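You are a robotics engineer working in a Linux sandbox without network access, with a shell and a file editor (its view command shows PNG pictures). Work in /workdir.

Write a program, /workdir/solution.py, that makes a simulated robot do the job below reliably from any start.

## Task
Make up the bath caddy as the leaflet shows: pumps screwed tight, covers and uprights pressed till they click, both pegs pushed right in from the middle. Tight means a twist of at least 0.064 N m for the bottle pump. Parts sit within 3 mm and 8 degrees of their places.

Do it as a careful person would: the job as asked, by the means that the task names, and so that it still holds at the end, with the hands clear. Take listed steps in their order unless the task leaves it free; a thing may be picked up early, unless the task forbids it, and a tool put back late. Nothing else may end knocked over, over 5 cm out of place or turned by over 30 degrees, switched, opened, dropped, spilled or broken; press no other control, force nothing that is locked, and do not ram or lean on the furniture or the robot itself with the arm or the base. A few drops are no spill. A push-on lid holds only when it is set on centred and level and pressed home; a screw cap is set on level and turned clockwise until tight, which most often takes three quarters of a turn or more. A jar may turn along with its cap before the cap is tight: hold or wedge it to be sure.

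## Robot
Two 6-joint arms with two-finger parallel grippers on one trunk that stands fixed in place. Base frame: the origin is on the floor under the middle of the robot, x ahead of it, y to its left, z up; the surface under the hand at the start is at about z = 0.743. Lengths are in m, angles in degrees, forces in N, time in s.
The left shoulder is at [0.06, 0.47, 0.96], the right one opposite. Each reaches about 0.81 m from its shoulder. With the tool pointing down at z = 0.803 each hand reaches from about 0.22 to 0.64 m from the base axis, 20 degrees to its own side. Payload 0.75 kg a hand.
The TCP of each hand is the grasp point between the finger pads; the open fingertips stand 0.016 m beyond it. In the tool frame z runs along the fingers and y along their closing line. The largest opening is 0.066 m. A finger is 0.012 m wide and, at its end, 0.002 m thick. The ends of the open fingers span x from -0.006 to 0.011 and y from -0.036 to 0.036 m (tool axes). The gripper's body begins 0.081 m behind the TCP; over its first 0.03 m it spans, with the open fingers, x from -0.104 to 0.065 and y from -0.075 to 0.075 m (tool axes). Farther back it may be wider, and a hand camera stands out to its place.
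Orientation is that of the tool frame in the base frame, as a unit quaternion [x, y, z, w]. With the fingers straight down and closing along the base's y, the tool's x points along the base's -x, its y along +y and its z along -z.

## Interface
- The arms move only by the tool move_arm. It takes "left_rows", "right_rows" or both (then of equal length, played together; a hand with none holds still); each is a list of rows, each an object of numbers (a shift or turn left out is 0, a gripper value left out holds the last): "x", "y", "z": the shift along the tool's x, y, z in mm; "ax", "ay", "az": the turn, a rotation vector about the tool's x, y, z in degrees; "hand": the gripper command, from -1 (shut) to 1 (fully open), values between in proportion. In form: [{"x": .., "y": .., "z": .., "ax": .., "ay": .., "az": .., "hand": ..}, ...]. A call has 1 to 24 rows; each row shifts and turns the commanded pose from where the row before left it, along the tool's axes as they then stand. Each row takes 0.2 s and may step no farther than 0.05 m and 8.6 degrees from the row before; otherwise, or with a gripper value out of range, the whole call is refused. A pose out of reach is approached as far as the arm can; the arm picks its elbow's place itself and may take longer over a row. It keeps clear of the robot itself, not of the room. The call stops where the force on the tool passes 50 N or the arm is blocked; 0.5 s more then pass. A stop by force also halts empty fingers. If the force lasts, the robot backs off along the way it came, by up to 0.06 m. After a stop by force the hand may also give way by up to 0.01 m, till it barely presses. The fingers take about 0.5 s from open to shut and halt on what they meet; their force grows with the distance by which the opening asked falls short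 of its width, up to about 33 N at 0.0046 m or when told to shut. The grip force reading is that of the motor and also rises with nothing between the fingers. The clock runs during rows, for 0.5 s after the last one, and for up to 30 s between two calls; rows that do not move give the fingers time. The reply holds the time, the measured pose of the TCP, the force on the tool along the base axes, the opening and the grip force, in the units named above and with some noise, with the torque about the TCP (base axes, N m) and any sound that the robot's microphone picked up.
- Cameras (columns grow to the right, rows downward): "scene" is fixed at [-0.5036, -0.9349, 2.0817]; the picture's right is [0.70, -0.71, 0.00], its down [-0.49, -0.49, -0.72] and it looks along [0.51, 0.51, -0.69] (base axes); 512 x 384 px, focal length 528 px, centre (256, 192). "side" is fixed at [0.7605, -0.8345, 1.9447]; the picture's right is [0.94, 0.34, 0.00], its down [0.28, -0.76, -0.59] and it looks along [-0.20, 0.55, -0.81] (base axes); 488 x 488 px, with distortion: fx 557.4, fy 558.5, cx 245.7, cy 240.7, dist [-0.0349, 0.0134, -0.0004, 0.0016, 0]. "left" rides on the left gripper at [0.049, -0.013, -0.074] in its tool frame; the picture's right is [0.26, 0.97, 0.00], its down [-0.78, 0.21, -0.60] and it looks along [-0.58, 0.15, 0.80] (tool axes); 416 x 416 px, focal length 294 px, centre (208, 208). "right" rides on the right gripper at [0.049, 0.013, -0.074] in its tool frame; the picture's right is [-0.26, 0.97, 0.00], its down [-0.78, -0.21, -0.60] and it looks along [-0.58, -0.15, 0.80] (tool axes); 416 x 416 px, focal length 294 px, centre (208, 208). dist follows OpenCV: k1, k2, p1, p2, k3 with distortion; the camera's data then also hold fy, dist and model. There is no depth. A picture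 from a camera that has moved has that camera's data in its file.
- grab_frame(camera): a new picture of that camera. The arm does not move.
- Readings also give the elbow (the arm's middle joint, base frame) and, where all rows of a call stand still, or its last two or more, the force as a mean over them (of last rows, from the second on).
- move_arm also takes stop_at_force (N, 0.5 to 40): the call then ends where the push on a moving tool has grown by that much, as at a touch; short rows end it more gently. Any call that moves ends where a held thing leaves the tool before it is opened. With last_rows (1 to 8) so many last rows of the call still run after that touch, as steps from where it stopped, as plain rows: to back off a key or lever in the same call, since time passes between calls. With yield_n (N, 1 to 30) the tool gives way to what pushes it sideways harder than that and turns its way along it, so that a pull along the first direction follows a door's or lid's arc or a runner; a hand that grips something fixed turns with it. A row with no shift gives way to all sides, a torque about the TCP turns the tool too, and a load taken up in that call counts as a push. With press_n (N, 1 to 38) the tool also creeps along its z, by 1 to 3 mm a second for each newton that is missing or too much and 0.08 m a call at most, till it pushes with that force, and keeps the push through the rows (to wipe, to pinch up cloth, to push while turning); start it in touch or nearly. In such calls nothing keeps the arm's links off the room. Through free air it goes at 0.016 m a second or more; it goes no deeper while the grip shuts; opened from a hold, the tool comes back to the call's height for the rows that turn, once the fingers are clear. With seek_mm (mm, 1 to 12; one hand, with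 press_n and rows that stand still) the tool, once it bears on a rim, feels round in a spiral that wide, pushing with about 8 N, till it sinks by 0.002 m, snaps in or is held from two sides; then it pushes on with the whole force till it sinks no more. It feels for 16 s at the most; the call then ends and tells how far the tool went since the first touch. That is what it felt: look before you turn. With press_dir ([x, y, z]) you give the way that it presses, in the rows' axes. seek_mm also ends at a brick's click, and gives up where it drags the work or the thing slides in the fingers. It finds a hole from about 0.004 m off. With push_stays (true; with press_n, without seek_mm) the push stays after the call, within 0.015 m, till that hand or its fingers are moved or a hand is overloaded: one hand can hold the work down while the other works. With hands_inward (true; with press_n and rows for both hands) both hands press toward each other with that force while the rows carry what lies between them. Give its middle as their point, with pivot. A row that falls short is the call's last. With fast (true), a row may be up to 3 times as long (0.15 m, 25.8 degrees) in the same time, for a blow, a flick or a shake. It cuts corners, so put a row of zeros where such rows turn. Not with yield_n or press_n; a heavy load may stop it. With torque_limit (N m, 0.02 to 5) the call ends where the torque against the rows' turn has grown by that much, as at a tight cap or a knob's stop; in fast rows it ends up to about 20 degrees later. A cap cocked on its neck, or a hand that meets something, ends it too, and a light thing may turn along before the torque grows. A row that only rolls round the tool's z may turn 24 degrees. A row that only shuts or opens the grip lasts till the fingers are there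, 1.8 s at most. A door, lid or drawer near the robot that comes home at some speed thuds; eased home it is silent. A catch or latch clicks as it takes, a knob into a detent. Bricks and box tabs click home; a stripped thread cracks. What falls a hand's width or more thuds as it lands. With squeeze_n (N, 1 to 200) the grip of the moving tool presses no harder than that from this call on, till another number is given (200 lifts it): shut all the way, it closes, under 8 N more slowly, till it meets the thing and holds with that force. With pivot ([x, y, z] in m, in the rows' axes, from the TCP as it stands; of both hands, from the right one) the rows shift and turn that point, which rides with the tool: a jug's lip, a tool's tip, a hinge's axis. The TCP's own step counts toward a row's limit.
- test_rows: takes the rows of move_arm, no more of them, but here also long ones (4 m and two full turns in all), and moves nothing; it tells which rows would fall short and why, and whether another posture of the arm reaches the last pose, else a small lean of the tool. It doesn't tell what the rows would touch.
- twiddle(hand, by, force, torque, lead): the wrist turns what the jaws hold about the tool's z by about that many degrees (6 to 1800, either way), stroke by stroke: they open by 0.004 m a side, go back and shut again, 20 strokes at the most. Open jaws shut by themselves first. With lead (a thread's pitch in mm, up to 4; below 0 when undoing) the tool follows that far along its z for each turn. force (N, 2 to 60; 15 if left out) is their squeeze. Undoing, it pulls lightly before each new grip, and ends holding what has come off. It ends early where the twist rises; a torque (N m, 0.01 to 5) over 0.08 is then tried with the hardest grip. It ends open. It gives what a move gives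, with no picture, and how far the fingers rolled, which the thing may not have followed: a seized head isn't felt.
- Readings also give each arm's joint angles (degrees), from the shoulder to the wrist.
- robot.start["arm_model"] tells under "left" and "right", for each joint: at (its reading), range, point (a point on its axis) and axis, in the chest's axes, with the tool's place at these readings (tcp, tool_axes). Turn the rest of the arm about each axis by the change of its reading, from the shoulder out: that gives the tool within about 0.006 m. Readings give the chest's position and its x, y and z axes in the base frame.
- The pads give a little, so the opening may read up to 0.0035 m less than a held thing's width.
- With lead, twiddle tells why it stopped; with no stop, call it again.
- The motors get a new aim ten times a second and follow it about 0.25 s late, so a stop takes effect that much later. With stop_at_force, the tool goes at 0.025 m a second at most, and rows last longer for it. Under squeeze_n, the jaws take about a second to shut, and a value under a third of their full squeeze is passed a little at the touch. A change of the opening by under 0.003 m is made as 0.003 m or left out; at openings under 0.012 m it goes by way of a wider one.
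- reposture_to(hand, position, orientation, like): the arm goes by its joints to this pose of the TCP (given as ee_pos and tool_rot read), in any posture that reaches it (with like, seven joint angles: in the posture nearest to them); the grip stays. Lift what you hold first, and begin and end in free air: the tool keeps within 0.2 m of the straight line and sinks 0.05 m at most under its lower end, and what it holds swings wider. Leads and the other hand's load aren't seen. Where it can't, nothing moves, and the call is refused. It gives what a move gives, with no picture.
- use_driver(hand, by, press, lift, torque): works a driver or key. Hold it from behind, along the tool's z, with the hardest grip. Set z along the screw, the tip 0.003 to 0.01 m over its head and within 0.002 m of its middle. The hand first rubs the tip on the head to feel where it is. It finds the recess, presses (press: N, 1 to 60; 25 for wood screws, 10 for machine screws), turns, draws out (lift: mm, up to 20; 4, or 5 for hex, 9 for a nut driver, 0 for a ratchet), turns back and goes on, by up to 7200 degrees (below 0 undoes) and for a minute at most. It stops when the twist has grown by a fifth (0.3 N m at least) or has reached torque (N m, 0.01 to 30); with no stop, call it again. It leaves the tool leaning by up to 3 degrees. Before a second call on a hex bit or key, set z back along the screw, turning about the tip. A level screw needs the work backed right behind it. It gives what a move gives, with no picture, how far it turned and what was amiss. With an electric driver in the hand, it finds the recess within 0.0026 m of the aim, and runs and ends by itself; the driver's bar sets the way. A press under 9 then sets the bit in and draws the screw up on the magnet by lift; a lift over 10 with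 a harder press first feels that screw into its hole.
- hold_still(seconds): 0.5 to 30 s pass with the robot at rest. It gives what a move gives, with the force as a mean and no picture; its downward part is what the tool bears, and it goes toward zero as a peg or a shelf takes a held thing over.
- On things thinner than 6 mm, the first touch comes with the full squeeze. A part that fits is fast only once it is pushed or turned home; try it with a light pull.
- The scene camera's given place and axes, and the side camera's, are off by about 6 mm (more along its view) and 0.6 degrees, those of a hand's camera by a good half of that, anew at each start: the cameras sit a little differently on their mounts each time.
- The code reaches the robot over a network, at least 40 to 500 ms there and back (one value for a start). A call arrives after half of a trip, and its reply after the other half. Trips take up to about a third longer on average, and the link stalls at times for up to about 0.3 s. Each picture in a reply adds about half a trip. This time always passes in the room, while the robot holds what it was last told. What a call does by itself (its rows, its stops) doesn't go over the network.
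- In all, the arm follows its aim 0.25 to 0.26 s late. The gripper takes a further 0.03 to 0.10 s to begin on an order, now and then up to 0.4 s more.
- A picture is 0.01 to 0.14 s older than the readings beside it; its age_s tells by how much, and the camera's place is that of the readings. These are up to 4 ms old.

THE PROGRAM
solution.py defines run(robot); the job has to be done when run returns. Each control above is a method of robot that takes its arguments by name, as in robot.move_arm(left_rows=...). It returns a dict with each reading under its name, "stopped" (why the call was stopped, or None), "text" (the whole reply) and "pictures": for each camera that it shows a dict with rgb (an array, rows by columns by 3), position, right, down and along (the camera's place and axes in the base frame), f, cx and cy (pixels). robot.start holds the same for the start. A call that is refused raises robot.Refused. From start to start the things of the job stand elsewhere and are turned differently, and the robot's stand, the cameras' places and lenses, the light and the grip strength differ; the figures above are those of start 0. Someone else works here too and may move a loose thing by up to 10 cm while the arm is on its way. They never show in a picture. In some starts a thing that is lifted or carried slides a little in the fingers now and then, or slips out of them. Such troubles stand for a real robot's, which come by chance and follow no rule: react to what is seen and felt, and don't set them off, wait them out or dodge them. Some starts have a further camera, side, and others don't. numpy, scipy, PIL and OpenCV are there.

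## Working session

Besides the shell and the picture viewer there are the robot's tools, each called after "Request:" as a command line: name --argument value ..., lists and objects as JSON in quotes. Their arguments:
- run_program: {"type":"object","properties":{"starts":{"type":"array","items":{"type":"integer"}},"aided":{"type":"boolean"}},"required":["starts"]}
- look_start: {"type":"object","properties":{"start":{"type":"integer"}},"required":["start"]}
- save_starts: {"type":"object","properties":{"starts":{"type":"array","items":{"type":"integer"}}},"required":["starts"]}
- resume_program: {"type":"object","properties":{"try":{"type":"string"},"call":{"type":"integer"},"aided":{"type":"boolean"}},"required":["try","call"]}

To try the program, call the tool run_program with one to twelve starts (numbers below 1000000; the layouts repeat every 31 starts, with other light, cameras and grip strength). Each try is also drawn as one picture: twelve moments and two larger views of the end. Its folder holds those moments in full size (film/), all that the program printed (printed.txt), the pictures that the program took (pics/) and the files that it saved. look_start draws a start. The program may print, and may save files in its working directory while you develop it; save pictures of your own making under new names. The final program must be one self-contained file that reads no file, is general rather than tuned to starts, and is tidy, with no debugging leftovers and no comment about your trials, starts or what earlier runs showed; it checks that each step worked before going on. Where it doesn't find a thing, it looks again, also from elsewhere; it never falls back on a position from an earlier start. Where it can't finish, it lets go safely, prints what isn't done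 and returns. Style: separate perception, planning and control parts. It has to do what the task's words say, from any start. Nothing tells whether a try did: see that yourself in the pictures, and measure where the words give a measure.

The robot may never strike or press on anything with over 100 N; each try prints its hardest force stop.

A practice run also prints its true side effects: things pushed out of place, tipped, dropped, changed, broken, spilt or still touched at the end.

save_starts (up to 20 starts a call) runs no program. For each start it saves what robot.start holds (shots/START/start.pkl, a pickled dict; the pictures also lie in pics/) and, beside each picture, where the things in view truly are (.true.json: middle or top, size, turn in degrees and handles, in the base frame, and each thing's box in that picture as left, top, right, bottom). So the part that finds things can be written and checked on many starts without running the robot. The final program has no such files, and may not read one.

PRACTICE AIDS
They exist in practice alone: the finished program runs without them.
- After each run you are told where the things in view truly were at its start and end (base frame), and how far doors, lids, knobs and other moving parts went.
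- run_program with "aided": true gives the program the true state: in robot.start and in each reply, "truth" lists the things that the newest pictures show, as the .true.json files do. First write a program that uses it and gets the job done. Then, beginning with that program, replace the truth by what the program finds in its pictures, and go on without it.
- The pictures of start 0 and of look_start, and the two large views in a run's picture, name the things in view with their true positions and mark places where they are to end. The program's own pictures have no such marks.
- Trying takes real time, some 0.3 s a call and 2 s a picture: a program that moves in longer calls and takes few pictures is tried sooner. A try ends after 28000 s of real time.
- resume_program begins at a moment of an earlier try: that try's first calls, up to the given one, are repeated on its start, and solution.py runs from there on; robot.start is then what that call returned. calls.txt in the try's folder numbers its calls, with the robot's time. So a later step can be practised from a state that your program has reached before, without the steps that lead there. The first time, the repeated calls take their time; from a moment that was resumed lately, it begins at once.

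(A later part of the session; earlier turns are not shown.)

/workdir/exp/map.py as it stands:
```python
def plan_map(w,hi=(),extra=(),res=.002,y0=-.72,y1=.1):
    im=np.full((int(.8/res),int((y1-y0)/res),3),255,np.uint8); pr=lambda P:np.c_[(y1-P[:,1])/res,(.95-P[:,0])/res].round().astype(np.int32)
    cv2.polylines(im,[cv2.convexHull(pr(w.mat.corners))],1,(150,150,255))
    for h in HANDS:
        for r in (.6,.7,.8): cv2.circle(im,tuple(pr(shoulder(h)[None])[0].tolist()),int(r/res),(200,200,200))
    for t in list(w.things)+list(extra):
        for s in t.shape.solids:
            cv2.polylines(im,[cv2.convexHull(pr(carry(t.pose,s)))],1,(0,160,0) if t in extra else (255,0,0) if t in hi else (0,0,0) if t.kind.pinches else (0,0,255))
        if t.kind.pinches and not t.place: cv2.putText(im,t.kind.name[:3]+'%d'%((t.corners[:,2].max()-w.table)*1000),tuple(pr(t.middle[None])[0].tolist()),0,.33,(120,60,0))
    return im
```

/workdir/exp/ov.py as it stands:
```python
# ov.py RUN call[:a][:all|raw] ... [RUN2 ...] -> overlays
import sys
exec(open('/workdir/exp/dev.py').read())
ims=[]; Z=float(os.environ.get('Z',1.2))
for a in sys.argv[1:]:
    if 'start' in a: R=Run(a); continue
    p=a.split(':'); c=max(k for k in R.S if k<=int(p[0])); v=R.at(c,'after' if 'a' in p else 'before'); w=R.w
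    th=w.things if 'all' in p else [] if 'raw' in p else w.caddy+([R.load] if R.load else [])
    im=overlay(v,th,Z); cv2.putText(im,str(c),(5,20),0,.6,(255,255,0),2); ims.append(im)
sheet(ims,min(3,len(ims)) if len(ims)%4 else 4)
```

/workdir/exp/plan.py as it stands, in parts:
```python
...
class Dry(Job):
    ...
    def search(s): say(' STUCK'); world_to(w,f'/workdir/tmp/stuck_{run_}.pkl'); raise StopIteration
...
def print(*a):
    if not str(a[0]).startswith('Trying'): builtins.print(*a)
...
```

```bash
cd /workdir && tools/lg 044_start130 345 378 | cut -c1-260; ls runs/044_start130 runs/044_start141 | tr '\n' ' '; cat exp/why.py | head -60
```

```text
345 caddy 0.85 161 [-0.1 -0.1 -0.1 -0 0.1 0.1]
345 inspect 0.78 [1.3 1.6] [0.1 1.6 1.1]
345 ===== front left green bottle cpu 132 real 709
345 MOVE green bottle left 190 final cost 4.85 8.86 at [756.2 207.1 788.7] tilt 60.0 q [-27 66 43 61 27 -72]
347 sight green bottle 0.83 [0.5 0.4]
350 met [1.9 -1.3 5.3 -0.3 -0.8 -0] [1.9 -1.3 5.3 -0.3 -0.8 -0]
350 TROUBLE the fingers have met something at the green bottle
351 MOVE green bottle left 190 final cost 5.54 9.54 at [756.4 207.5 788.6] tilt 60.0 q [-27 65 44 61 27 -72]
354 sight green bottle 0.83 [0.4 0.4]
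357 down [-0.7 -1.3 -0.1 -0.1 0.1 -0.3] op 41.6 41.2
358 shut [0 0.4 -0 -0 -0.1 -0] op 27.2 17.2
359 lift [-0.8 0.2 25.9 0.3 0.5 -0]
362 load 0.69 [-0.8 0.5 -0.6 -0.1 -1 0.5] op 27.2
365 load 0.74 [-0.2 0 0.7 -0.2 0.7 -0.1] op 27.2
365 unshown 21
373    >> heard: thud, thud | stopped in row 9 (left hand): the held thing left the tool
374 TROUBLE the right arm was stopped (stopped in row 9 (left hand): the held thing left the tool; the commanded pose is
376 TROUBLE the green bottle has slipped out of the fingers
runs/044_start130: calls.txt cp113.pkl cp170.pkl cp202.pkl cp275.pkl cp298.pkl cp320.pkl cp345.pkl cp725.pkl cp751.pkl ctl.pkl film film.png log.txt pics printed.txt shots.pkl solution.py world.pkl  runs/044_start141: calls.txt cp115.pkl cp152.pkl cp178.pkl cp203.pkl cp242.pkl cp268.pkl cp309.pkl cp330.pkl cp360.pkl cp436.pkl cp514.pkl cp597.pkl cp704.pkl ctl.pkl film film.png log.txt pics printed.txt shots.pkl solution.py world.pkl # why.py RUN/cpN ... : why the next place has no plan; map -> tmp/m.png
exec(open('/workdir/exp/dev.py').read()); exec(open('/workdir/exp/map.py').read())
ims=[]; S=lambda H:'%d/%.1f%s'%(len(H),least_cost(H),''.join(sorted({h.hand[0] for h in H})))
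for f in sys.argv[1:]:
    w=world_from(f'/workdir/runs/{f}.pkl'); p=next(p for i,p in enumerate(PLACES) if i not in w.extra['finished'])
    H=holds(w,KINDS[p.part],w.landing(p),p.rise(w.scale)); print(f,p,'k %.3f'%w.scale,'lack',[k for k in KINDS if w.lacking(KINDS[k])])
    for t in w.spares(p):
        print(' ',t.middle,'reach %.3f up %.2f score %.2f'%(reach_to(t.middle),t.pose[2,2],t.score),'leaves',S(H),S(best_of_each_grasp(w,H,w.others(t))),'takes',S(holds(w,t.kind,t.pose,pick_rise(t))),S(takes_of(w,t)),'skew',S(skewed_holds(w,t,.05)),S(takes_of(w,t,True)),'push',bool(plan_push(w,t)))
    ims.append(plan_map(w,w.named(p.part),y0=-.62,y1=.6,res=.0024))
sheet(ims,min(3,len(ims)))
```

View /workdir/runs/044_start130/film.png

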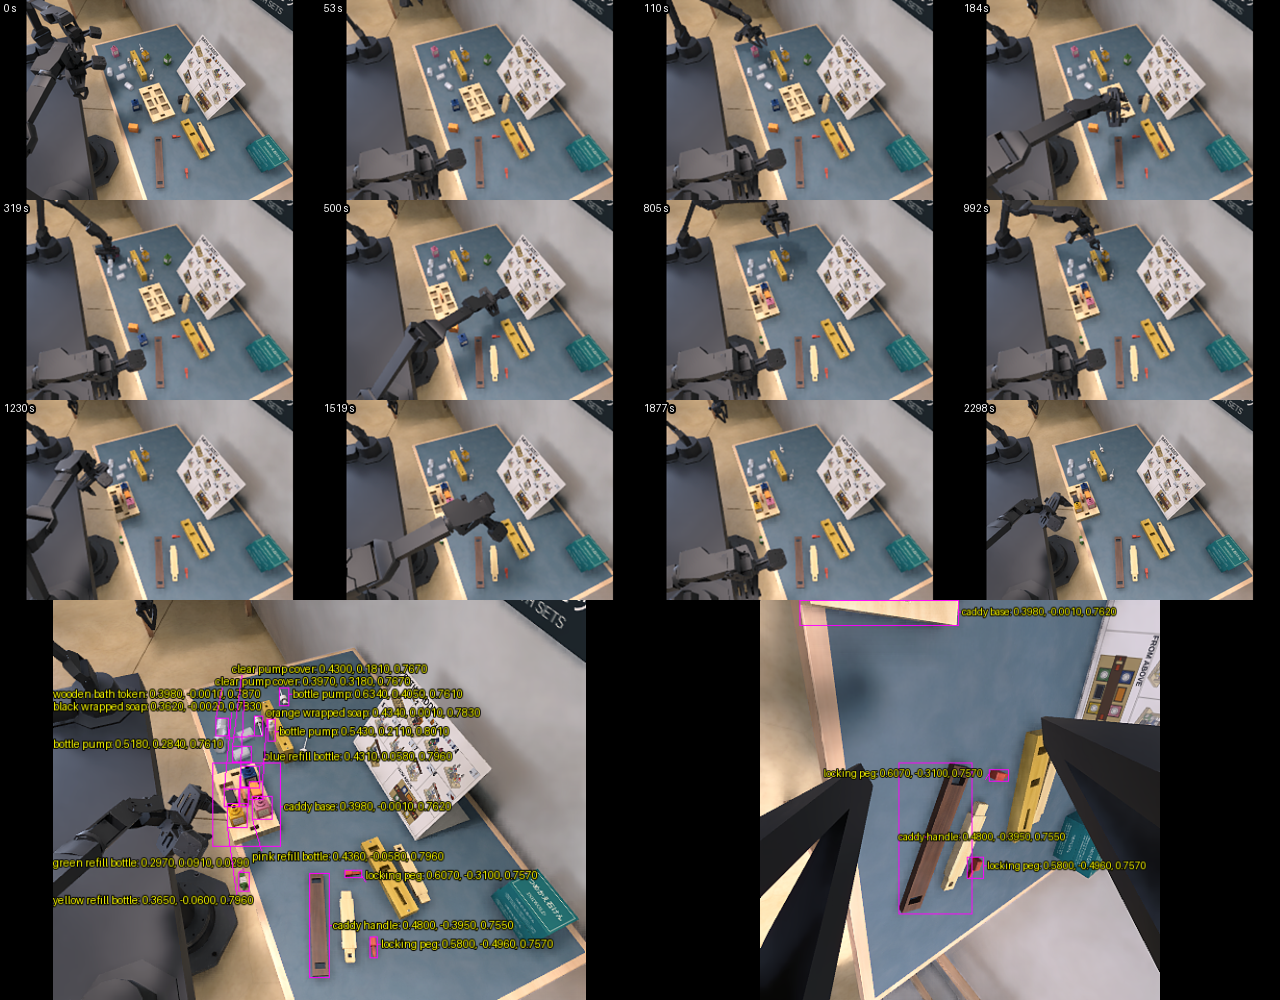

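```bash
cd /workdir && cat src/35_parts.py; grep -n "^35[0-9] \|^36[0-9] \|^37[0-4] " runs/044_start130/calls.txt | cut -c1-150 | head -40
```

```text
# ======================================================================================================
# The kit, drawn in millimetres at its nominal size; each part's z points up as it sits in the caddy
# ======================================================================================================

@dataclass(eq=False)
class Rest:
    """A way in which a thing can lie or stand."""
    attitude: np.ndarray = field(default_factory=shift)
    period: float = 360     # it looks the same again after this turn about the vertical; 0 if it is round
    lift: float = 0         # height of its lowest point over the table
    hidden: float = 0       # height up to which a rack may hide it
    firm: bool = True       # whether a flat face fixes its height and tilt


@dataclass(eq=False)
class Pinch:
    """A place where the fingers can take a thing."""
    point: tuple
    axis: str               # the thing's axis along which the fingers close
    width: float
    cost: float = 0.0
    spin: float = 0.0       # turn of that axis about the thing's z
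    sunk: bool = False      # whether the fingers reach it through pockets


@dataclass(eq=False)
class Kind:
    """A sort of thing: how it looks, how it can lie and how it is held."""
    name: str
    shape: Shape
    colours: tuple
    period: float           # it is the same again after this turn about its z; 0 if it is round
    rests: tuple
    pinches: tuple = ()
    squeeze: float = 200


@dataclass(eq=False)
class Thing:
    kind: Kind
    pose: np.ndarray
    rest: Rest = None
    score: float = 0.0      # how well the pictures last bore it out
    place: "Place" = None   # where it sits, once it is part of the caddy

    @property
    def shape(self):
        return self.kind.shape

    @property
    def middle(self):
        return carry(self.pose, self.shape.middle)

    @property
    def corners(self):
        return carry(self.pose, self.shape.corners)

    def distance(self, points):
        return self.shape.distance(carry(inverse(self.pose), points))


def alike(kind, pose):
    """The poses in which a thing fills the same space in the same way."""
    return pose @ turn("z", np.arange(0, 360, kind.period or 15))


def solid(name, *solids, pose=np.eye(4)):
    """A thing that is known by its outline alone."""
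    return Thing(Kind(name, Shape(solids, pitch=500), (), 360, ()), pose)


RACK_COLOURS = ("wood", "brown", "orange", "yellow")
LOOKS = {"yellow": ("yellow", "wood", "orange"), "orange": ("orange", "yellow")}     # what a colour may pass for


def base_kind():
    rims = [rim(0, 0, 49.8, 9.5, 26)]
    for s in (-1, 1):
        rims += [rim(108 * s, 0, 13, 27, 26), rim(0, 38 * s, 51.8, 29.7, 26)]
        rims += [rim(62 * s, 38 * t, 43.8, 43.8, 26) for t in (-1, 1)]
    shape = Shape([block(256.3, 140.3, (0, 28))], rims, 6)
    return Kind("base", shape, ("wood",), 360, (Rest(period=180),), (Pinch((0, 0, 19), "y", 46.3, sunk=True),))


def pump_rack_kind():
    holes = [rim(x, 0, 9.5, 9.5, 66) for _, x in SLOTS["pump rack"]]
    shape = Shape([block(250.5, 36.2, (0, 66))], holes, 6)
    return Kind("pump rack", shape, RACK_COLOURS, 180, (Rest(period=180),))


def token_rack_kind():
    slots = [rim(-85, 0, 14.5, 28.4, 25.5), rim(-20, 0, 14.5, 28.4, 25.5), rim(65, 0, 52, 12.4, 25.5)]
    shape = Shape([block(230.3, 52.2, (0, 25.7))], slots, 6)
    return Kind("token rack", shape, RACK_COLOURS, 360, (Rest(),))


def token_kind():
    shape = Shape([np.vstack([block(48, 8, (0, 58)), block(2, 8, (58, 69.7))])], pitch=3)
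    rests = (Rest(period=180, lift=4, hidden=28, firm=False), Rest(turn("x", 90)))
    pinches = (Pinch((0, 0, 52), "y", 8), Pinch((0, 0, 44), "x", 48, 1.0), Pinch((0, 5, 44), "x", 48, 1.6))
    return Kind("token", shape, ("orange", "yellow", "brown", "red", "wood"), 180, rests, pinches)


def soap_kind(colour):
    rests = (Rest(period=180), Rest(turn("x", 90), 180), Rest(turn("y", 90), 180))
    pinches = (Pinch((0, 0, 44), "y", 28), *(Pinch((x, 0, 49), "y", 28, 2) for x in (-16, 16)),
               Pinch((0, 0, 44), "x", 49.8, 0.4), *(Pinch((0, y, 51), "x", 49.8, 2.4) for y in (-6, 6)))
    return Kind(f"{colour} soap", Shape([block(49.8, 28, (0, 59.4))]), LOOKS.get(colour, (colour,)), 180, rests, pinches, 18)


def bottle_kind(colour):
    shape = Shape([block(41, 41, (0, 65.7)), drum(31.5, 65.7, 73.7), drum(18.4, 73.7, 87.8)], [circle(12.2, 87.8)])
    pinches = (Pinch((0, 0, 52), "y", 42), Pinch((0, 0, 60), "y", 42, 0.5),
               *(Pinch((0, 0, 83), "y", 18.4, 2.0, spin) for spin in range(0, 90, 15)))
    return Kind(f"{colour} bottle", shape, LOOKS.get(colour, (colour,)), 90, (Rest(period=90), Rest(turn("x", 90))), pinches, 18)


def pump_kind():
    shape = Shape([drum(4.2, 0, 59), drum(26.4, 59, 76.2), drum(8.2, 76.2, 83), drum(16, 83, 97.2)], pitch=3)
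    rests = (Rest(period=0, lift=6.5, hidden=66, firm=False), Rest(turn("y", 91), firm=False),
             Rest(turn("y", 104), firm=False))
    pinches = (Pinch((0, 0, 68.5), "y", 26), Pinch((0, 0, 72), "y", 26, 0.4),
               *(Pinch((0, 0, z), "y", 4.2, 4.5 - z / 20) for z in (8, 25, 42)))
    return Kind("pump", shape, ("white",), 0, rests, pinches, 18)


def cover_kind():
    rests = (Rest(period=0), Rest(turn("y", 90), 180))
    pinches = tuple(Pinch((0, 0, z), "y", 38.2, cost) for z, cost in ((36, 0), (24, 0.4), (11, 1.5)))
    return Kind("cover", Shape([drum(38.6, 0, 50.4)]), ("white",), 0, rests, pinches, 7)


def upright_kind():
    hole = [np.c_[np.full(4, 5.8 * s), rim(0, 163.6, 9.5, 9.3, 0)[::s, :2]] for s in (-1, 1)]
    shape = Shape([block(11.7, 26.1, (0, 22)), block(15.8, 34.2, (22, 147)), block(11.6, 24.2, (147, 176.5))], hole, 3)
    rests = (Rest(turn("y", 90)), Rest(period=180, hidden=28, firm=False), Rest(turn("x", 90)))
    pinches = (*(Pinch((0, 0, z), "y", 34, abs(z - 110) / 50) for z in (35, 62, 90, 115, 137)),
               *(Pinch((0, 0, z), "x", 16, (130 - z) / 50) for z in (35, 65, 100, 130)),
               Pinch((0, 0, 10), "y", 26, 3), Pinch((0, 0, 165), "y", 24, 2))
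    return Kind("upright", shape, ("wood",), 180, rests, pinches)


def handle_kind():
    slots = [rim(108 * s, 0, 13.4, 25.2, 11.8) for s in (-1, 1)]
    pinches = tuple(Pinch((x, 0, 6.5), "y", 38, abs(x) / 30) for x in (0, -25, 25))
    return Kind("handle", Shape([block(260, 38, (0, 11.8))], slots, 5), ("brown",), 180, (Rest(period=180),), pinches)


def peg_kind():
    shank = np.vstack([block((0, 18.3), 8.1, (0, 8)), block((18.3, 24.9), 4.1, (0, 4))])
    shape = Shape([block((-21.8, 0), 13.9, (0, 16.2)), shank], pitch=2)
    rests = (Rest(), Rest(turn("x", 90)), Rest(turn("x", -90)), Rest(turn("x", 180)))
    return Kind("peg", shape, ("red", "pink"), 360, rests, (Pinch((-14, 0, 11), "y", 14), Pinch((-12, 0, 8), "z", 16.2)))


SLOTS = {"pump rack": [("pump", 65.2 * i) for i in (-1.5, -0.5, 0.5, 1.5)],
         "token rack": [("upright", -85), ("upright", -20), ("token", 65)]}
KINDS = {kind.name: kind for kind in (
    base_kind(), pump_rack_kind(), token_rack_kind(), handle_kind(),
    *map(bottle_kind, ("yellow", "green", "pink", "blue")), *map(soap_kind, ("black", "orange")),
    upright_kind(), token_kind(), peg_kind(), cover_kind(), pump_kind())}
COUNT = {"upright": 2, "peg": 2, "pump": 4, "cover": 4}


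@dataclass(eq=False)
class Place:
    """Where the leaflet puts a part: x runs along the base to the right, y to its back."""
    part: str
    position: tuple
    gates: tuple            # heights over the landing at which the part has to enter something on its way down
    host: str = "base"      # what it goes into or onto
    fastening: str = ""
    spin: float = 0
    proud: float = 0        # how much higher it lands than it sits once it is screwed or pressed home
    short: float = 0        # how far back along its own x it lands, to be slid home from there

    def __str__(self):
        x, y, _ = np.sign(self.position).astype(int)
        return " ".join(filter(None, [("", "back", "front")[y], ("", "right", "left")[x], self.part]))

    @property
    def slack(self):
        """How far, along its own axes, the part may be short of its seat for its fastening to take it home."""
        return np.array([-20, 0, 0] if self.short else [0, 0, 6.5 * bool(self.fastening)]) * MM

    def seat(self, scale):
        return shift(*np.array(self.position) * MM * scale) @ turn("z", self.spin)

    def rise(self, scale):
        """From how high over its landing the part comes straight down."""
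        return (max(self.gates, default=18) * scale + 18) * MM


BOTTLE_POCKETS = {"blue": (-62, 38), "pink": (62, 38), "green": (-62, -38), "yellow": (62, -38)}
LEAFLET = (
    [Place("token", (0, 0, 6.3), (22,))],
    [Place("black soap", (0, -38, 6.3), (22,)), Place("orange soap", (0, 38, 6.3), (22,))],
    [Place(f"{colour} bottle", (*pocket, 6.3), (22,)) for colour, pocket in BOTTLE_POCKETS.items()],
    [Place("pump", (*pocket, 21), (67, 8), "bottle", "screw", proud=6) for pocket in BOTTLE_POCKETS.values()],
    [Place("cover", (*pocket, 74.2), (43, 22), "bottle", "press", proud=0.8) for pocket in BOTTLE_POCKETS.values()],
    [Place("upright", (108 * s, 0, 6), (21,), "base", "press", proud=1) for s in (-1, 1)],
    [Place("handle", (0, 0, 153), (30,), "upright")],
    [Place("peg", (102.2 * s, 0, 164.8), (), "upright", "squeeze", spin=90 - 90 * s, short=31) for s in (-1, 1)],
)


def finger_solids(opening):
    """The two fingers in the tool frame (mm), for an opening in metres."""
    sections = [block(x, y, (z, z)) for x, y, z in (
        ((-1.5, 8.5), (0, 1.2), 16.6), ((-17, 16.5), (3.5, 19.5), -24), ((-26, 29), (5.5, 26), -44),
        ((-29, 29), (5.5, 26), -56), ((-22, 22), (5.5, 26), -73))]
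    pieces = [np.vstack(pair) + [0, opening / MM / 2, 0] for pair in zip(sections, sections[1:])]
    return [piece * [1, s, 1] for piece in pieces for s in (-1, 1)]
350:350 714.2 s move_arm
351:351 716.1 s move_arm
352:352 718.7 s move_arm
353:353 719.5 s reposture_to
354:354 719.7 s grab_frame
355:355 721.9 s move_arm
356:356 723.5 s move_arm
357:357 725.2 s move_arm
358:358 727.0 s move_arm
359:359 729.1 s move_arm
360:360 731.0 s move_arm
361:361 731.9 s reposture_to
362:362 732.0 s grab_frame
363:363 738.0 s move_arm
364:364 740.2 s move_arm
365:365 740.3 s grab_frame
366:366 747.4 s move_arm
367:367 747.6 s grab_frame
368:368 754.9 s move_arm
369:369 755.9 s move_arm
370:370 756.1 s grab_frame
371:371 761.1 s move_arm
372:372 761.2 s grab_frame
373:373 765.0 s move_arm
374:374 765.8 s reposture_to
```

```bash
cd /workdir && export OMP_NUM_THREADS=1; python exp/ov.py 044_start130 354 362 365 368 370 372 2>&1 | tail -3; sed -n 350,376p runs/044_start130/calls.txt | cut -c1-120
```

```text
350 714.2 s move_arm
351 716.1 s move_arm
352 718.7 s move_arm
353 719.5 s reposture_to
354 719.7 s grab_frame
355 721.9 s move_arm
356 723.5 s move_arm
357 725.2 s move_arm
358 727.0 s move_arm
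359 729.1 s move_arm
360 731.0 s move_arm
361 731.9 s reposture_to
362 732.0 s grab_frame
363 738.0 s move_arm
364 740.2 s move_arm
365 740.3 s grab_frame
366 747.4 s move_arm
367 747.6 s grab_frame
368 754.9 s move_arm
369 755.9 s move_arm
370 756.1 s grab_frame
371 761.1 s move_arm
372 761.2 s grab_frame
373 765.0 s move_arm
374 765.8 s reposture_to
375 770.1 s move_arm
376 771.3 s move_arm
```

View /workdir/tmp/m.png

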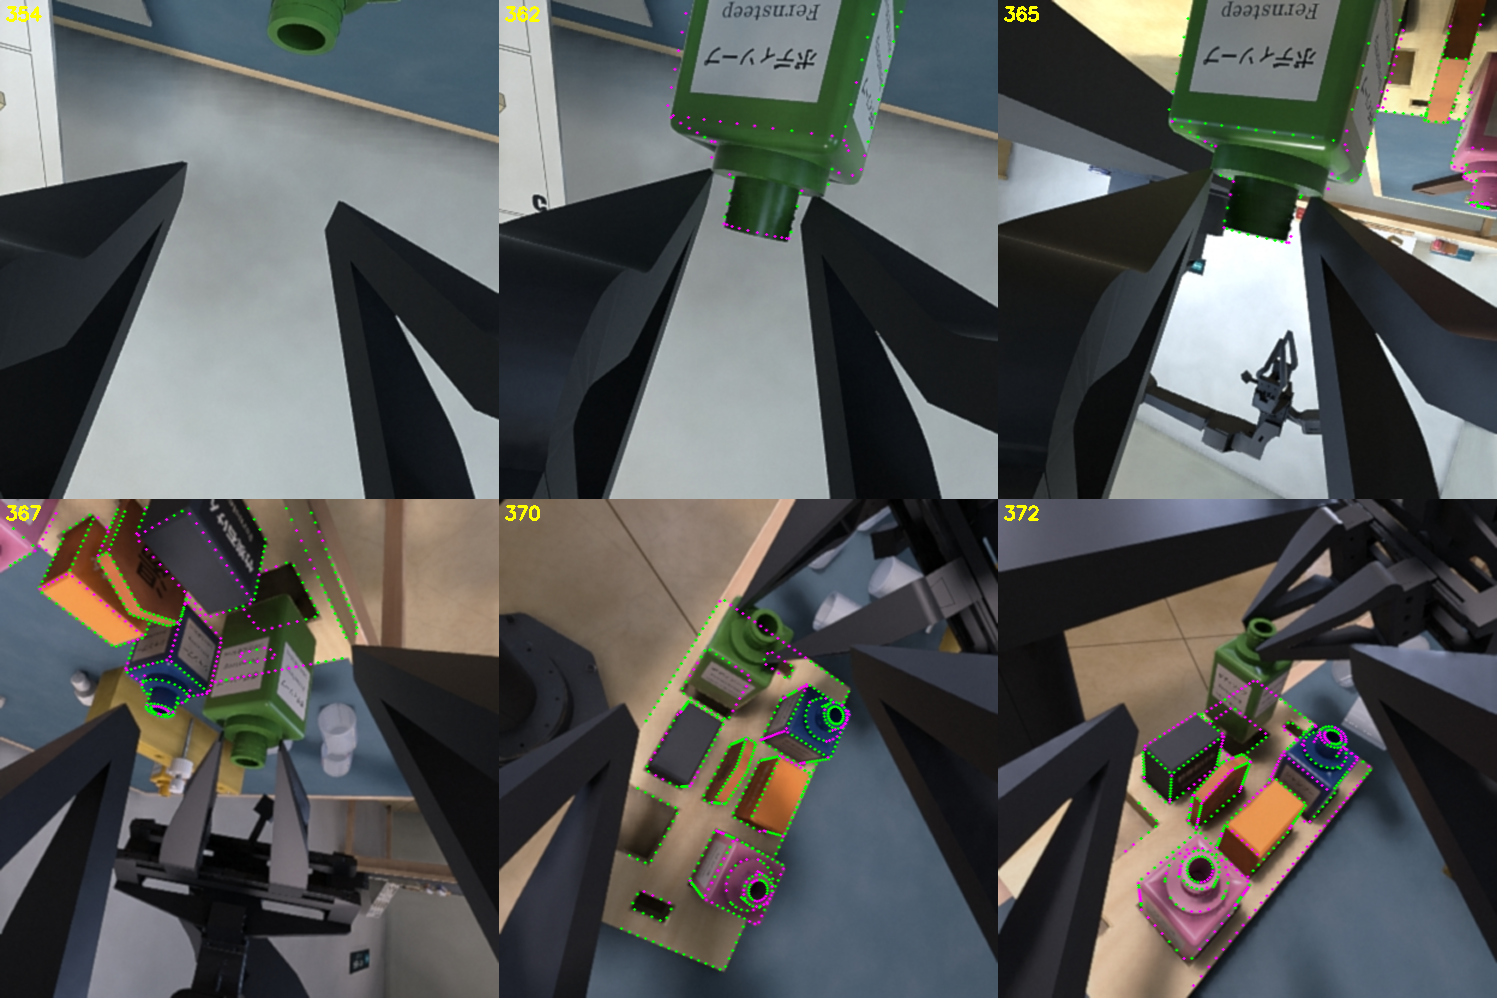

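```bash
cd /workdir && cat > exp/grips.py <<'E'
import re,glob,sys,collections
tot=collections.Counter()
for d in sorted(glob.glob('/workdir/runs/0[2-9]*_start*')):
    try: L=open(d+'/log.txt').read().splitlines()
    except: continue
    if int(d.split('/')[-1][:3])<int(sys.argv[1]): continue
    cur=None; recs=[]
    for l in L:
        m=re.match(r'(\d+) +(\d+)s? +(.*)',l) or re.match(r'(\d+)() +(.*)',l)
        if not m: continue
        t=m.group(3)
        if t.startswith('MOVE'): cur=dict(move=t,call=m.group(1),ev=[]); recs.append(cur)
        elif cur and t.startswith('shut'):
            a=re.search(r'op ([\d.-]+) ([\d.]+)',t); cur['op']=float(a.group(1)); cur['w']=float(a.group(2)); cur['t']=m.group(2)
        elif cur and t.startswith('TROUBLE') and 'op' in cur: cur['ev'].append(m.group(2)+':'+t[8:50])
    for r in recs:
        if 'op' not in r: continue
        off=abs(r['op']+1-r['w'])>2.5; slip=any('slipped' in e for e in r['ev'])
        tot[off,slip]+=1
        if off or slip: print(d.split('/')[-1],r['call'],' '.join(r['move'].split()[1:8]),re.search(r'tilt [\d.]+',r['move']).group(0),'op',r['op'],r['w'],'t',r['t'],r['ev'][:2])
print(tot)
E
python exp/grips.py 28 | cut -c1-230
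```

```text
028_start11 1480 peg left 49 final cost 1.00 1.74 tilt 1.77 op 13.9 14.9 t 2851 ['2856:the caddy is not where it was', '2863:the left arm was stopped (stopped in row 8']
032_start18 529 token left 0 final cost 1.31 1.40 tilt 15.9 op 0.0 8.62 t 1147 ['1147:the fingers have missed the token']
032_start18 551 token left 1 final cost 1.20 1.29 tilt 14.4 op 0.0 8.62 t 1190 ['1190:the fingers have missed the token']
032_start18 577 token left 0 final cost 1.74 1.83 tilt 12.3 op 0.0 8.62 t 1240 ['1240:the fingers have missed the token']
032_start18 601 token left 3 final cost 0.49 0.90 tilt 11.9 op 0.0 8.62 t 1290 ['1290:the fingers have missed the token']
032_start22 212 token right 9 final cost 8.94 12.4 tilt 40.9 op 0.0 13.2 t 403 ['403:the fingers have missed the token']
032_start22 237 token right 2 final cost 0.38 0.52 tilt 8.98 op 0.0 7.64 t 451 ['451:the fingers have missed the token']
032_start22 265 token right 143 via cost 4.48 16.7 tilt 0.00 op 0.0 45.9 t 509 ['509:the fingers have missed the token']
032_start22 292 token left 55 final cost 3.71 5.51 tilt 15.3 op 34.4 45.9 t 552 ['555:the left arm was stopped (stopped in row 7', '557:the left arm was stopped (stopped in row 6']
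036_start25 240 orange soap right 4 final cost 11.4 tilt 46.7 op 38.7 45.8 t 521 []
037_start37 199 black soap right 137 final cost 13.9 tilt 53.0 op 26.0 36.3 t 432 []
038_start2 247 blue bottle left 158 final cost 2.64 tilt 45.0 op 15.0 19.3 t 592 ['599:the blue bottle has slipped out of the fin']
038_start3 600 pump left 56 final cost 1.60 2.41 tilt 29.5 op 34.3 26.2 t 1230 ['1366:the caddy is not where it was']
038_start8 130 base left 7 via cost 0.14 0.29 tilt 15.0 op 44.1 44.1 t 283 ['289:the base has slipped out of the fingers']
038_start8 228 orange soap right 160 final cost 7.85 tilt 35.5 op 51.1 56.3 t 452 ['457:the orange soap is askew in the fingers']
040_start8 195 orange soap right 160 final cost 7.84 tilt 35.5 op 50.4 56.3 t 387 ['420:the back orange soap does not sit right']
040_start8 987 cover left 6 final cost 2.69 3.63 tilt 45.0 op 35.0 36.4 t 2038 ['2047:the cover has slipped out of the fingers']
040_start8 1194 upright right 173 via cost 2.38 12.5 tilt 15.0 op 31.5 32.4 t 2453 ['2462:the upright has slipped out of the fingers']
040_start9 112 base left 7 via cost 0.14 0.29 tilt 15.0 op 48.9 49.1 t 262 ['272:the base has slipped out of the fingers']
040_start9 944 upright right 168 final cost 2.48 4.29 tilt 45.0 op 35.1 36.1 t 2096 ['2100:the upright has slipped out of the fingers']
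040_start9 1119 peg left 48 final cost 0.70 1.42 tilt 0.26 op 13.8 14.9 t 2462 ['2496:the caddy is not where it was', '2506:the left arm was stopped (stopped in row 7']
042_start68 198 black soap right 137 final cost 22.5 tilt 60.4 op 32.7 57.4 t 455 ['460:the black soap has slipped out of the fing', '488:no plan']
043_start99 228 black soap right 136 final cost 10.2 tilt 48.4 op 29.7 33.8 t 496 ['500:the black soap is askew in the fingers']
044_start111 893 upright right 150 final cost 7.28 8.45 tilt 48.3 op 35.5 44.8 t 2097 []
044_start130 351 green bottle left 190 final cost 5.54 tilt 60.0 op 27.2 17.2 t 727 ['766:the right arm was stopped (stopped in row ', '771:the green bottle has slipped out of the fi']
044_start85 1275 upright right 141 via cost 11.3 19.5 tilt 28.9 op 33.4 39.8 t 3376 []
Counter({(False, False): 1087, (True, False): 16, (False, True): 7, (True, True): 3})
```

```bash
cd /workdir && export OMP_NUM_THREADS=1; python exp/why.py 044_start141/cp597 044_start141/cp115 2>&1 | tail; tools/brief 044_start141 200 | grep -v "no plan" | cut -c1-200 | head -30; grep MOVE runs/044_start141/log.txt | cut -c1-150
```

```text
044_start141/cp597 front right pump k 1.042 lack []
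  [0.59 0.35 0.75] reach 0.541 up -0.02 score 0.75 leaves 1849/0.1lr 89/0.1lr takes 422/0.2l 0/inf skew 2994/1.2l 0/inf push False
044_start141/cp115 token k 1.042 lack []
  [ 0.63 -0.34  0.77] reach 0.583 up 1.00 score 0.75 leaves 48/0.9lr 35/0.9lr takes 69/0.3r 28/0.3r skew 1329/1.3r 63/1.3r push False
514 1070s ===== front left pump cpu 133 real 1149
514 1070s MOVE pump left 10 final cost 2.92 4.83 at [611.4 266 745.2] tilt 16.4 q [-13 65 42 -17 73 99]
521 1088s TROUBLE the fingers have met something at the pump
597 1261s ===== front right pump cpu 139 real 1398
522 1090s MOVE pump left 36 final cost 3.14 5.64 at [611.1 265.1 743.9] tilt 16.0 q [-13 65 42 -17 74 99]
704 1485s ===== front right pump cpu 222 real 1672
115 213s MOVE handle right 13 final cost 0.67 1.81 at [362.3 -166.1 737.9] tilt 0.00 q [45 36 100 -0 44 -40]
133 272s MOVE base left 2 via cost 2.12 3.62 at [536.2 23.3 746.4] tilt 45.0 q [-32 64 53 -52 49 88]
152 305s MOVE token right 2 final cost 0.26 0.40 at [629.5 -343.3 771.2] tilt 14.9 q [7 58 48 15 73 94]
179 353s MOVE black soap right 157 final cost 0.47 0.93 at [465.6 -158.2 762.7] tilt 0.00 q [37 44 75 -0 61 45]
204 396s MOVE orange soap left 163 final cost 2.30 7.64 at [668.1 102.6 762.7] tilt 45.0 q [-28 63 50 -26 25 35]
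242 472s MOVE blue bottle left 2 final cost 0.27 0.42 at [648.4 370.1 777.5] tilt 15.0 q [-8 50 64 -6 52 -159]
268 517s MOVE pink bottle left 5 final cost 1.60 2.43 at [684 264.6 777.5] tilt 30.0 q [-11 65 38 -27 60 61]
309 595s MOVE green bottle left 1 final cost 0.08 0.14 at [444.5 505.5 777.5] tilt 0.00 q [6 25 111 -0 44 -40]
330 630s MOVE yellow bottle left 2 final cost 0.16 0.29 at [384.6 342.7 777.5] tilt 15.0 q [-16 26 110 -11 56 -31]
360 692s MOVE pump left 8 final cost 2.85 4.03 at [544.2 487.8 751.8] tilt 45.2 q [9 34 125 -145 26 151]
436 875s MOVE pump left 4 final cost 1.94 2.34 at [571 246.8 789.3] tilt 28.5 q [-29 36 90 26 31 131]
514 1070s MOVE pump left 10 final cost 2.92 4.83 at [611.4 266 745.2] tilt 16.4 q [-13 65 42 -17 73 99]
522 1090s MOVE pump left 36 final cost 3.14 5.64 at [611.1 265.1 743.9] tilt 16.0 q [-13 65 42 -17 74 99]
```

View /workdir/tmp/m.png

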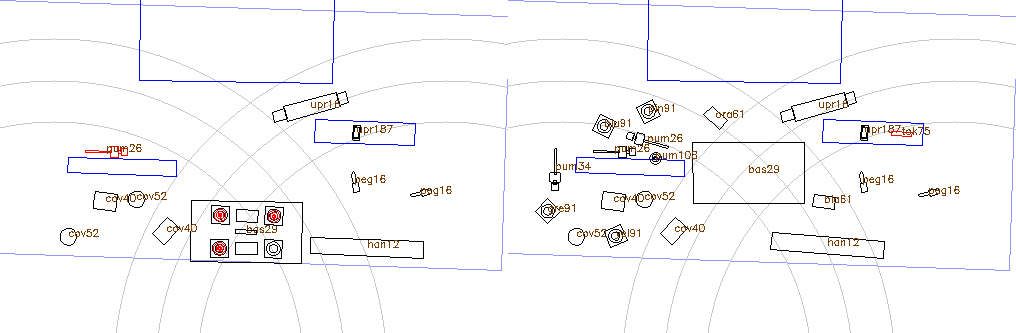

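```bash
cd /workdir && cat src/56_pushes.py src/50_paths.py; sed -n 88,104p src/54_grasps.py; ls runs/044_start141/film runs/044_start141/pics | head -30
```

```text
# ======================================================================================================
# Planning: pushing a flat thing to where it can be taken
# ======================================================================================================

PUSH_OPENING = 5 * MM
LOW_ELBOW, LOWEST_ELBOW = (link_frames("left", [0, angle, 0, 0, 0, 0])[2][:3, 3] for angle in (65, 67.8))


@dataclass
class Push:
    hand: str
    stroke: int
    above: np.ndarray       # the posture from which the tool comes down
    tools: np.ndarray       # its way from there
    outcome: np.ndarray     # the pose that the thing should then have
    cost: float
    opening: float = PUSH_OPENING


def least_lean(elbow, reach, height):
    """How far outward the tool has to lean for the pads to get from an elbow to that reach and height."""
    ahead, below, length = reach - reach_to(elbow), elbow[2] - height, WRIST_TO_TCP + PAD[2]
    span = np.hypot(ahead, below)
    crook = np.degrees(np.arccos(np.minimum((span ** 2 + length ** 2 - FOREARM ** 2) / (2 * span * length), 1)))
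    return np.maximum(np.degrees(np.arctan2(ahead, below)) - np.maximum(crook, 7.5), 0)     # the wrist stays bent


def pushing_tools(hand, spots):
    """Tool poses with the pads at some spots; the elbow goes to its lowest only to spare them a great lean."""
    outward = spots - shoulder(hand)
    reach = np.linalg.norm(outward[:, :2], axis=1)
    lean = np.clip(26, *(least_lean(elbow, reach, spots[:, 2]) for elbow in (LOWEST_ELBOW, LOW_ELBOW)))
    return shift(*spots.T) @ turn("z", heading(outward)) @ turn("y", -lean) @ TOOL_DOWN @ shift(*-PAD)


def trailing(hitch, way, shares):
    """The motions of a bar, lying along x round the origin, whose point at x = hitch is dragged by shares of a way."""
    bearing = np.radians(heading(way * np.sign(hitch)))
    lag = 2 * np.arctan(np.tan(bearing / 2) * np.exp(-np.linalg.norm(way) * shares / abs(2 * hitch)))
    return shift(*np.outer(way, shares)) @ about(np.r_[hitch, 0, 0], turn("z", np.degrees(bearing - lag)))


def strokes(thing):
    """Ways to move a lying thing: a spot for the pads, the way they push, the thing's poses as they do, and a cost."""
    along = thing.pose[:3, np.ptp(thing.shape.corners, axis=0).argmax()]
    frame = shift(*thing.middle[:2], thing.corners[:, 2].min()) @ turn("z", heading(along))
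    length, width, height = carry(inverse(frame), thing.corners).max(0)
    level, shares = 9.5 * MM + 0.45 * min(height, 0.016), np.linspace(0, 1, 13)
    found = [((0, 0, height + 2 * MM), (0, 0, 0), shift(*np.outer(way, shares)), 3.5) for way in circle(0.24, 0, 8)]
    for end in (-length, length):
        inward, on_top = (-np.sign(end), 0, 0), (0.58 * end, 0, height + 2 * MM)
        found.append(((end, 0, level), inward, shift(*np.outer(inward, 0.11 * shares)), 1.5))
        found += [(on_top, (0, 0, 0), trailing(on_top[0], way, shares), 2.5)
                  for way in carry(turn("z", [0, 20, -20, 45, -45, 75, -75]), -0.16 * np.array(inward))]
        for side in (-1, 1):
            turns = turn("z", -np.sign(end) * side * 72 * shares)
            pivoting = about(np.r_[-0.65 * end, 0, 0], turns)
            found += [((0.6 * end, width * side, level), (0, -side, 0), pivoting, 1.0),
                      ((0.87 * end, width * side, level), (0, -side, 0), about(np.r_[-0.45 * end, 0, 0], turns), 1.5),
                      (on_top, (0, 0, 0), pivoting, 3.0)]
    return [(carry(frame, spot), frame[:3, :3] @ way, frame @ motions @ inverse(frame) @ thing.pose, cost)
            for spot, way, motions, cost in found]


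def pushes(world, thing, others):
    """The pushes, of several lengths, that a hand can give a thing; of the others, it may graze only the racks."""
    points, outline = gripper_points(PUSH_OPENING), thing.shape.skin
    racks = [other for other in others if other.kind.name in SLOTS]
    shaky = [other for other in others if other not in racks]
    for (stroke, (spot, way, poses, cost)), hand in itertools.product(enumerate(strokes(thing)), HANDS):
        if np.linalg.norm((spot - shoulder(hand))[:2]) > 0.75:
            continue
        run_up = spot - np.outer(np.arange(60, -20, -2) * MM, way)
        apart = thing.distance(carry(pushing_tools(hand, run_up), points)).min(1) > 0
        touch = run_up[np.argmin(apart)]
        spots = np.vstack([touch - 9 * MM * way, carry(poses @ inverse(thing.pose), touch)])
        tools = pushing_tools(hand, spots)
        postures, above = posture(hand, tools), posture(hand, pushing_tools(hand, spots + 0.04 * UP)[0])
        margins = np.minimum.accumulate(joint_margin(postures))
        count = np.count_nonzero(margins > -3)
        if count < 4 or joint_margin(above) < -4 or clearance(world, hand, above, points, others) < 2 * MM:
            continue
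        body = carry(poses[:count - 1], outline)
        gaps = np.minimum(distance_to(shaky, body, 0.03), 0.01 - world.mat.distance(body)).min(1)
        free = clearance(world, hand, postures[:count], points, others) > MM
        free[1:] &= (gaps > min(gaps[0] - 2 * MM, 0)) & (distance_to(racks, body, 0).min(1) > -5 * MM)
        remoteness = np.maximum(np.quantile(reach_to(body), 0.2, axis=1) - 0.67, 0)
        risks = 3 * np.maximum.accumulate((1 - gaps / 0.03) ** 2) + 150 * np.maximum(remoteness, remoteness[0])
        risks += np.interp(margins[1:count], (-3, -1.4), (1.5, 0)) - risks[0]
        risks += 0.3 * world.pushes[thing.kind].count(stroke) ** 2
        for last in range(3, int(np.cumprod(free).sum()), 2):
            yield Push(hand, stroke, above, tools[:last + 1], poses[last - 1], cost + last / 25 + risks[last - 1])


def awkwardness(world, thing, pose):
    """What it would cost to take a thing at a pose, given that it may come to lie a little turned."""
    poses = about(carry(pose, thing.shape.middle), turn("z", [-8, 0, 8])) @ pose
    found = (best_of_each_grasp(world, holds(world, thing.kind, pose, TABLE_RISE), world.others(thing))
             for pose in poses)
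    return np.mean([min(least_cost(some), 25) for some in found])


def overreach(world, thing, pose):
    """By how much a forearm is too short to take a thing at a pose with some ease."""
    tools, _, _, costs = grasps_at(world, thing.kind, pose)
    wrists = carry(tools, -WRIST_TO_TCP * UP)
    spans = np.hypot(reach_to(wrists) - reach_to(LOW_ELBOW), wrists[:, 2] - LOW_ELBOW[2])
    return max(0.0, np.min(spans + 0.004 * costs, where=tools[:, 2, 2] < -0.75, initial=1) - FOREARM)


def plan_push(world, thing):
    """The first of up to five pushes that best make a flat thing easier to take; or None."""
    if thing.corners[:, 2].max() > world.table + 0.038 or not thing.kind.period:
        return None
    least, best = awkwardness(world, thing, thing.pose) - 1, None
    queue, met, order = [(0.0, 0, thing.pose, [])], set(), itertools.count(1)
    while queue and queue[0][0] + 1 < least and len(met) < 300:
        *_, pose, chain = heapq.heappop(queue)
        cell = tuple(np.round(carry(pose, thing.shape.corners[[0, -1]])[:, :2].ravel() / 0.014))
        if cell in met:
            continue
        met.add(cell)
        spent = sum(push.cost for push in chain)
        total = spent + awkwardness(world, thing, pose)
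        if total < least:
            least, best = total, chain[0]
            plan_push.chain = chain, total, len(met) #DEV
        for push in pushes(world, Thing(thing.kind, pose), world.others(thing)) if len(chain) < 5 else ():
            estimate = spent + push.cost + 70 * overreach(world, thing, push.outcome)
            heapq.heappush(queue, (estimate, next(order), push.outcome, chain + [push]))
    return best
# ======================================================================================================
# Planning: clearance, routes and viewpoints
# ======================================================================================================

FULL_OPENING = 0.066
FINGER = skin(finger_solids(0.0)[1::2], 8)
BODY_SOLIDS = [block((-30, 27), 160, (-103, -67)), block((33, 73), 70, (-103, -61)),
               block((-109, -30), 52, (-135, -80)), block(70, 80, (-225, -103))]
GRIPPER_BODY = skin(BODY_SOLIDS, 22)
TRUNK = solid("trunk", block((-200, 170), 1240, (0, 835)), block((-200, 80), 400, (0, 2000)),
              *(drum(170, -160, 40, 8) + shoulder(hand) / MM for hand in HANDS))
FAR_SIDE = solid("far side of the table", block((700, 1200), 1600, (0, 1060)))
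AMPLE = 0.02
BERTH = 0.015       # how much more room is left round a thing that topples easily


def gripper_points(opening):
    """Points all over the gripper, for one opening or many."""
    sides = np.repeat([0.5, -0.5, 0], [len(FINGER), len(FINGER), len(GRIPPER_BODY)])
    return np.vstack([FINGER, FINGER * [1, -1, 1], GRIPPER_BODY]) + np.multiply.outer(opening, np.outer(sides, [0, 1, 0]))


def room_for_arm(hand, q):
    """The room round an arm's gripper and forearm that the other arm keeps out of."""
    frames = link_frames(hand, q)
    forearm = np.vstack([block(90, 90, (-45, 45)) + (inverse(frames[-1]) @ joint)[:3, 3] / MM for joint in frames[2:4]])
    return solid("arm", block((-125, 90), 190, (-250, -45)), block(80, 150, (-45, 30)), forearm, pose=frames[-1])


def room_from(world, obstacles, points):
    """Each point's distance from the obstacles, less the berth that some of them need."""
    return np.minimum(distance_to(obstacles, points, AMPLE),
                      distance_to(filter(world.topples, obstacles), points, AMPLE + BERTH) - BERTH)


def clearance(world, hand, postures, points, obstacles):
    """For each posture, how far the forearm and points that ride with the tool stay from the obstacles.

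    The fingers' height is known so well that for them a millimetre over the table counts for five.
    """
    frames, worth = link_frames(hand, postures), np.where(points[..., 2] > -0.06, 5, 1)
    points = carry(frames[-1], points)
    gaps = np.minimum(room_from(world, obstacles, points), worth * (points[..., 2] - world.table)).min(-1)
    forearm = np.linspace(frames[2][..., :3, 3], frames[3][..., :3, 3], 8, axis=-2)
    return np.minimum(gaps, np.minimum(distance_to(obstacles, forearm, 0.07), forearm[..., 2] - world.table).min(-1) - 0.05)


def raised(hand, q, points, height, fold):
    """The posture with the elbow folded further and the shoulder lifted till the points clear the height."""
    q = q + np.array([0, -0.5, 1, 0, 0, 0]) * np.clip(150 - q[2], 0, fold)
    while q[1] > -60 and carry(forward(hand, q), points)[:, 2].min() < height:
        q = q - [0, 2, 0, 0, 0, 0]
    return q


def rounded(hand, corners):
    """Evenly spaced postures through the corners, with the bends smoothed."""
    postures, marks = measure_path(hand, np.array(corners), 15, 5)
    postures = respace(postures, marks, np.linspace(0, marks[-1], int(marks[-1]) + 3))
    for _ in range(3):
        postures[1:-1] = (postures[:-2] + postures[1:-1] + postures[2:]) / 3
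    return postures


def shortfall(world, hand, path, points, obstacles):
    """By how much a path comes nearer to the obstacles than it need, given how near its ends are."""
    gaps = clearance(world, hand, path, points, obstacles)
    ramp = np.arange(len(path)) * 0.003 - 0.003
    return np.max(np.minimum(np.minimum(gaps[0] + ramp, gaps[-1] + ramp[::-1]), 0.9 * AMPLE) - gaps)


def plan_route(world, hand, start, goal, points, obstacles):
    """Postures from start to goal, as low as they can pass clear of the obstacles; or None."""
    routes = []
    for height, fold in ((0, 0), (0.10, 0), (0.15, 0), (0.22, 0), (0.15, 25), (0.22, 25), (0.28, 0), (0.15, 50),
                         (0.22, 50), (0.28, 30), (0.34, 50), (0.28, 75)):
        ends = [raised(hand, q, points, world.table + height, fold) for q in (start, goal)]
        path = rounded(hand, [start, *ends, goal])
        routes.append((shortfall(world, hand, path, points, obstacles), path))
        if routes[-1][0] <= 0:
            break
    lack, path = min(routes, key=lambda route: route[0])
    return path if lack <= AMPLE else None


def lookouts(world, hand, targets, distances, lowest, obstacles):
    """A few hundred clear postures whose cameras aim at the targets from a range of distances and elevations."""
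    rng, count, points = world.rng, 6000, gripper_points(FULL_OPENING)[::2]
    cameras = (shift(*targets[rng.integers(len(targets), size=count)].T) @ turn("z", rng.uniform(0, 360, count))
               @ turn("y", rng.uniform(lowest, 90, count)) @ shift(-rng.uniform(*distances, count)) @ turn("y", 90)
               @ turn("z", rng.uniform(0, 360, count)) @ turn("x", -14))
    postures = posture(hand, cameras @ inverse(world.calibration[hand].mount))
    plain = (np.abs(postures[:, 0] + 25 * SIDE[hand]) < 55) & (postures[:, 1] > -35) & (np.abs(postures[:, 3]) < 100)
    postures = postures[plain & (joint_margin(postures) > 6)][:900]
    return postures[clearance(world, hand, postures, points, obstacles + [FAR_SIDE]) > 0.9 * AMPLE][:400]


def sight_lines(world, hand, postures, targets):
    """For each posture and target, the line to the camera, and whether it shows between the open fingers."""
    cameras = forward(hand, postures) @ world.calibration[hand].mount
    local = carry(inverse(cameras), targets)
    across, down = np.abs(local[..., 0]) / np.abs(local[..., 2]), local[..., 1] / np.abs(local[..., 2])
    seen = (local[..., 2] > 0) & (across < 0.66) & (np.abs(down) < 0.66) & ((down < -0.3) | (across < 0.25))
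    return cameras[:, None, :3, 3] - targets, seen


def plan_views(world, hand, postures, targets, screens, count, start, variety):
    """Some of the postures, in a short tour, that show all the targets past the screens from several sides.

    With variety, postures unlike those already chosen are preferred; without it, those near the start.
    """
    lines, seen = sight_lines(world, hand, postures, targets)
    for row, line in zip(seen, lines):
        row[row] = unhidden(targets[row], targets[0] + line[0], screens)
    gains = seen / np.linalg.norm(lines, axis=-1)
    appeal = np.ones(len(postures)) if variety else 1 / (400 + np.linalg.norm(postures - start, axis=1))
    chosen = []
    for _ in range(min(count, len(postures))):
        best = np.argmax(gains.sum(1) * appeal)
        chosen.append(postures[best])
        gains *= np.where(seen[best], np.clip(angle_between(lines, lines[best]) / 60, 0.15, 0.6), 1)
        appeal *= np.clip(np.linalg.norm((postures - postures[best]) / [60, 60, 60, 60, 60, 120], axis=1), 0, 1) ** variety
    return short_tour(start, chosen)


def short_tour(start, postures):
    def length(tour):
        return np.linalg.norm(np.diff([start, *tour], axis=0) * [2, 2, 1.5, 1, 1, 1], axis=1).sum()

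    tour = sorted(postures, key=lambda q: q[5])
    for i, j in list(itertools.combinations(range(len(tour) + 1), 2)) * 4:
        tour = min(tour, tour[:i] + tour[i:j][::-1] + tour[j:], key=length)
    return tour
    found = sorted(found, key=lambda hold: hold.cost)[:3000]
    return [hold for hold in found
            if thing is world.base or thing.distance(carry(hold.tool, gripper_points(hold.width + 4 * MM))).min() > 0]


def vet(world, found, obstacles, spares=SPARES, least_room=0.3):
    """Choose how wide the fingers open at each hold, and add to its cost what the lack of room is worth."""
    for hand in {hold.hand for hold in found}:
        group = [hold for hold in found if hold.hand == hand]
        postures, widths = np.array([hold.posture for hold in group]), np.array([hold.width for hold in group])
        rooms, openings = np.full(len(group), -np.inf), widths.copy()
        index = np.arange(len(group))
        for spare in spares:
            index = index[rooms[index] < spare / 2 + 1]
            if len(index):
                trial = np.minimum(widths[index] + spare * MM, FULL_OPENING)
                gaps = clearance(world, hand, postures[index], gripper_points(trial), obstacles + [TRUNK]) / MM
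runs/044_start141/film:
00_0s.png
01_60s.png
02_99s.png
03_166s.png
04_262s.png
05_408s.png
06_569s.png
07_828s.png
08_968s.png
09_1202s.png
10_1412s.png
11_1676s.png

runs/044_start141/pics:
000_left.json
000_left.png
000_right.json
000_right.png
000_scene.json
000_scene.png
000_side.json
000_side.png
007_left.json
007_left.png
010_left.json
010_left.png
012_left.json
012_left.png
015_left.json
```

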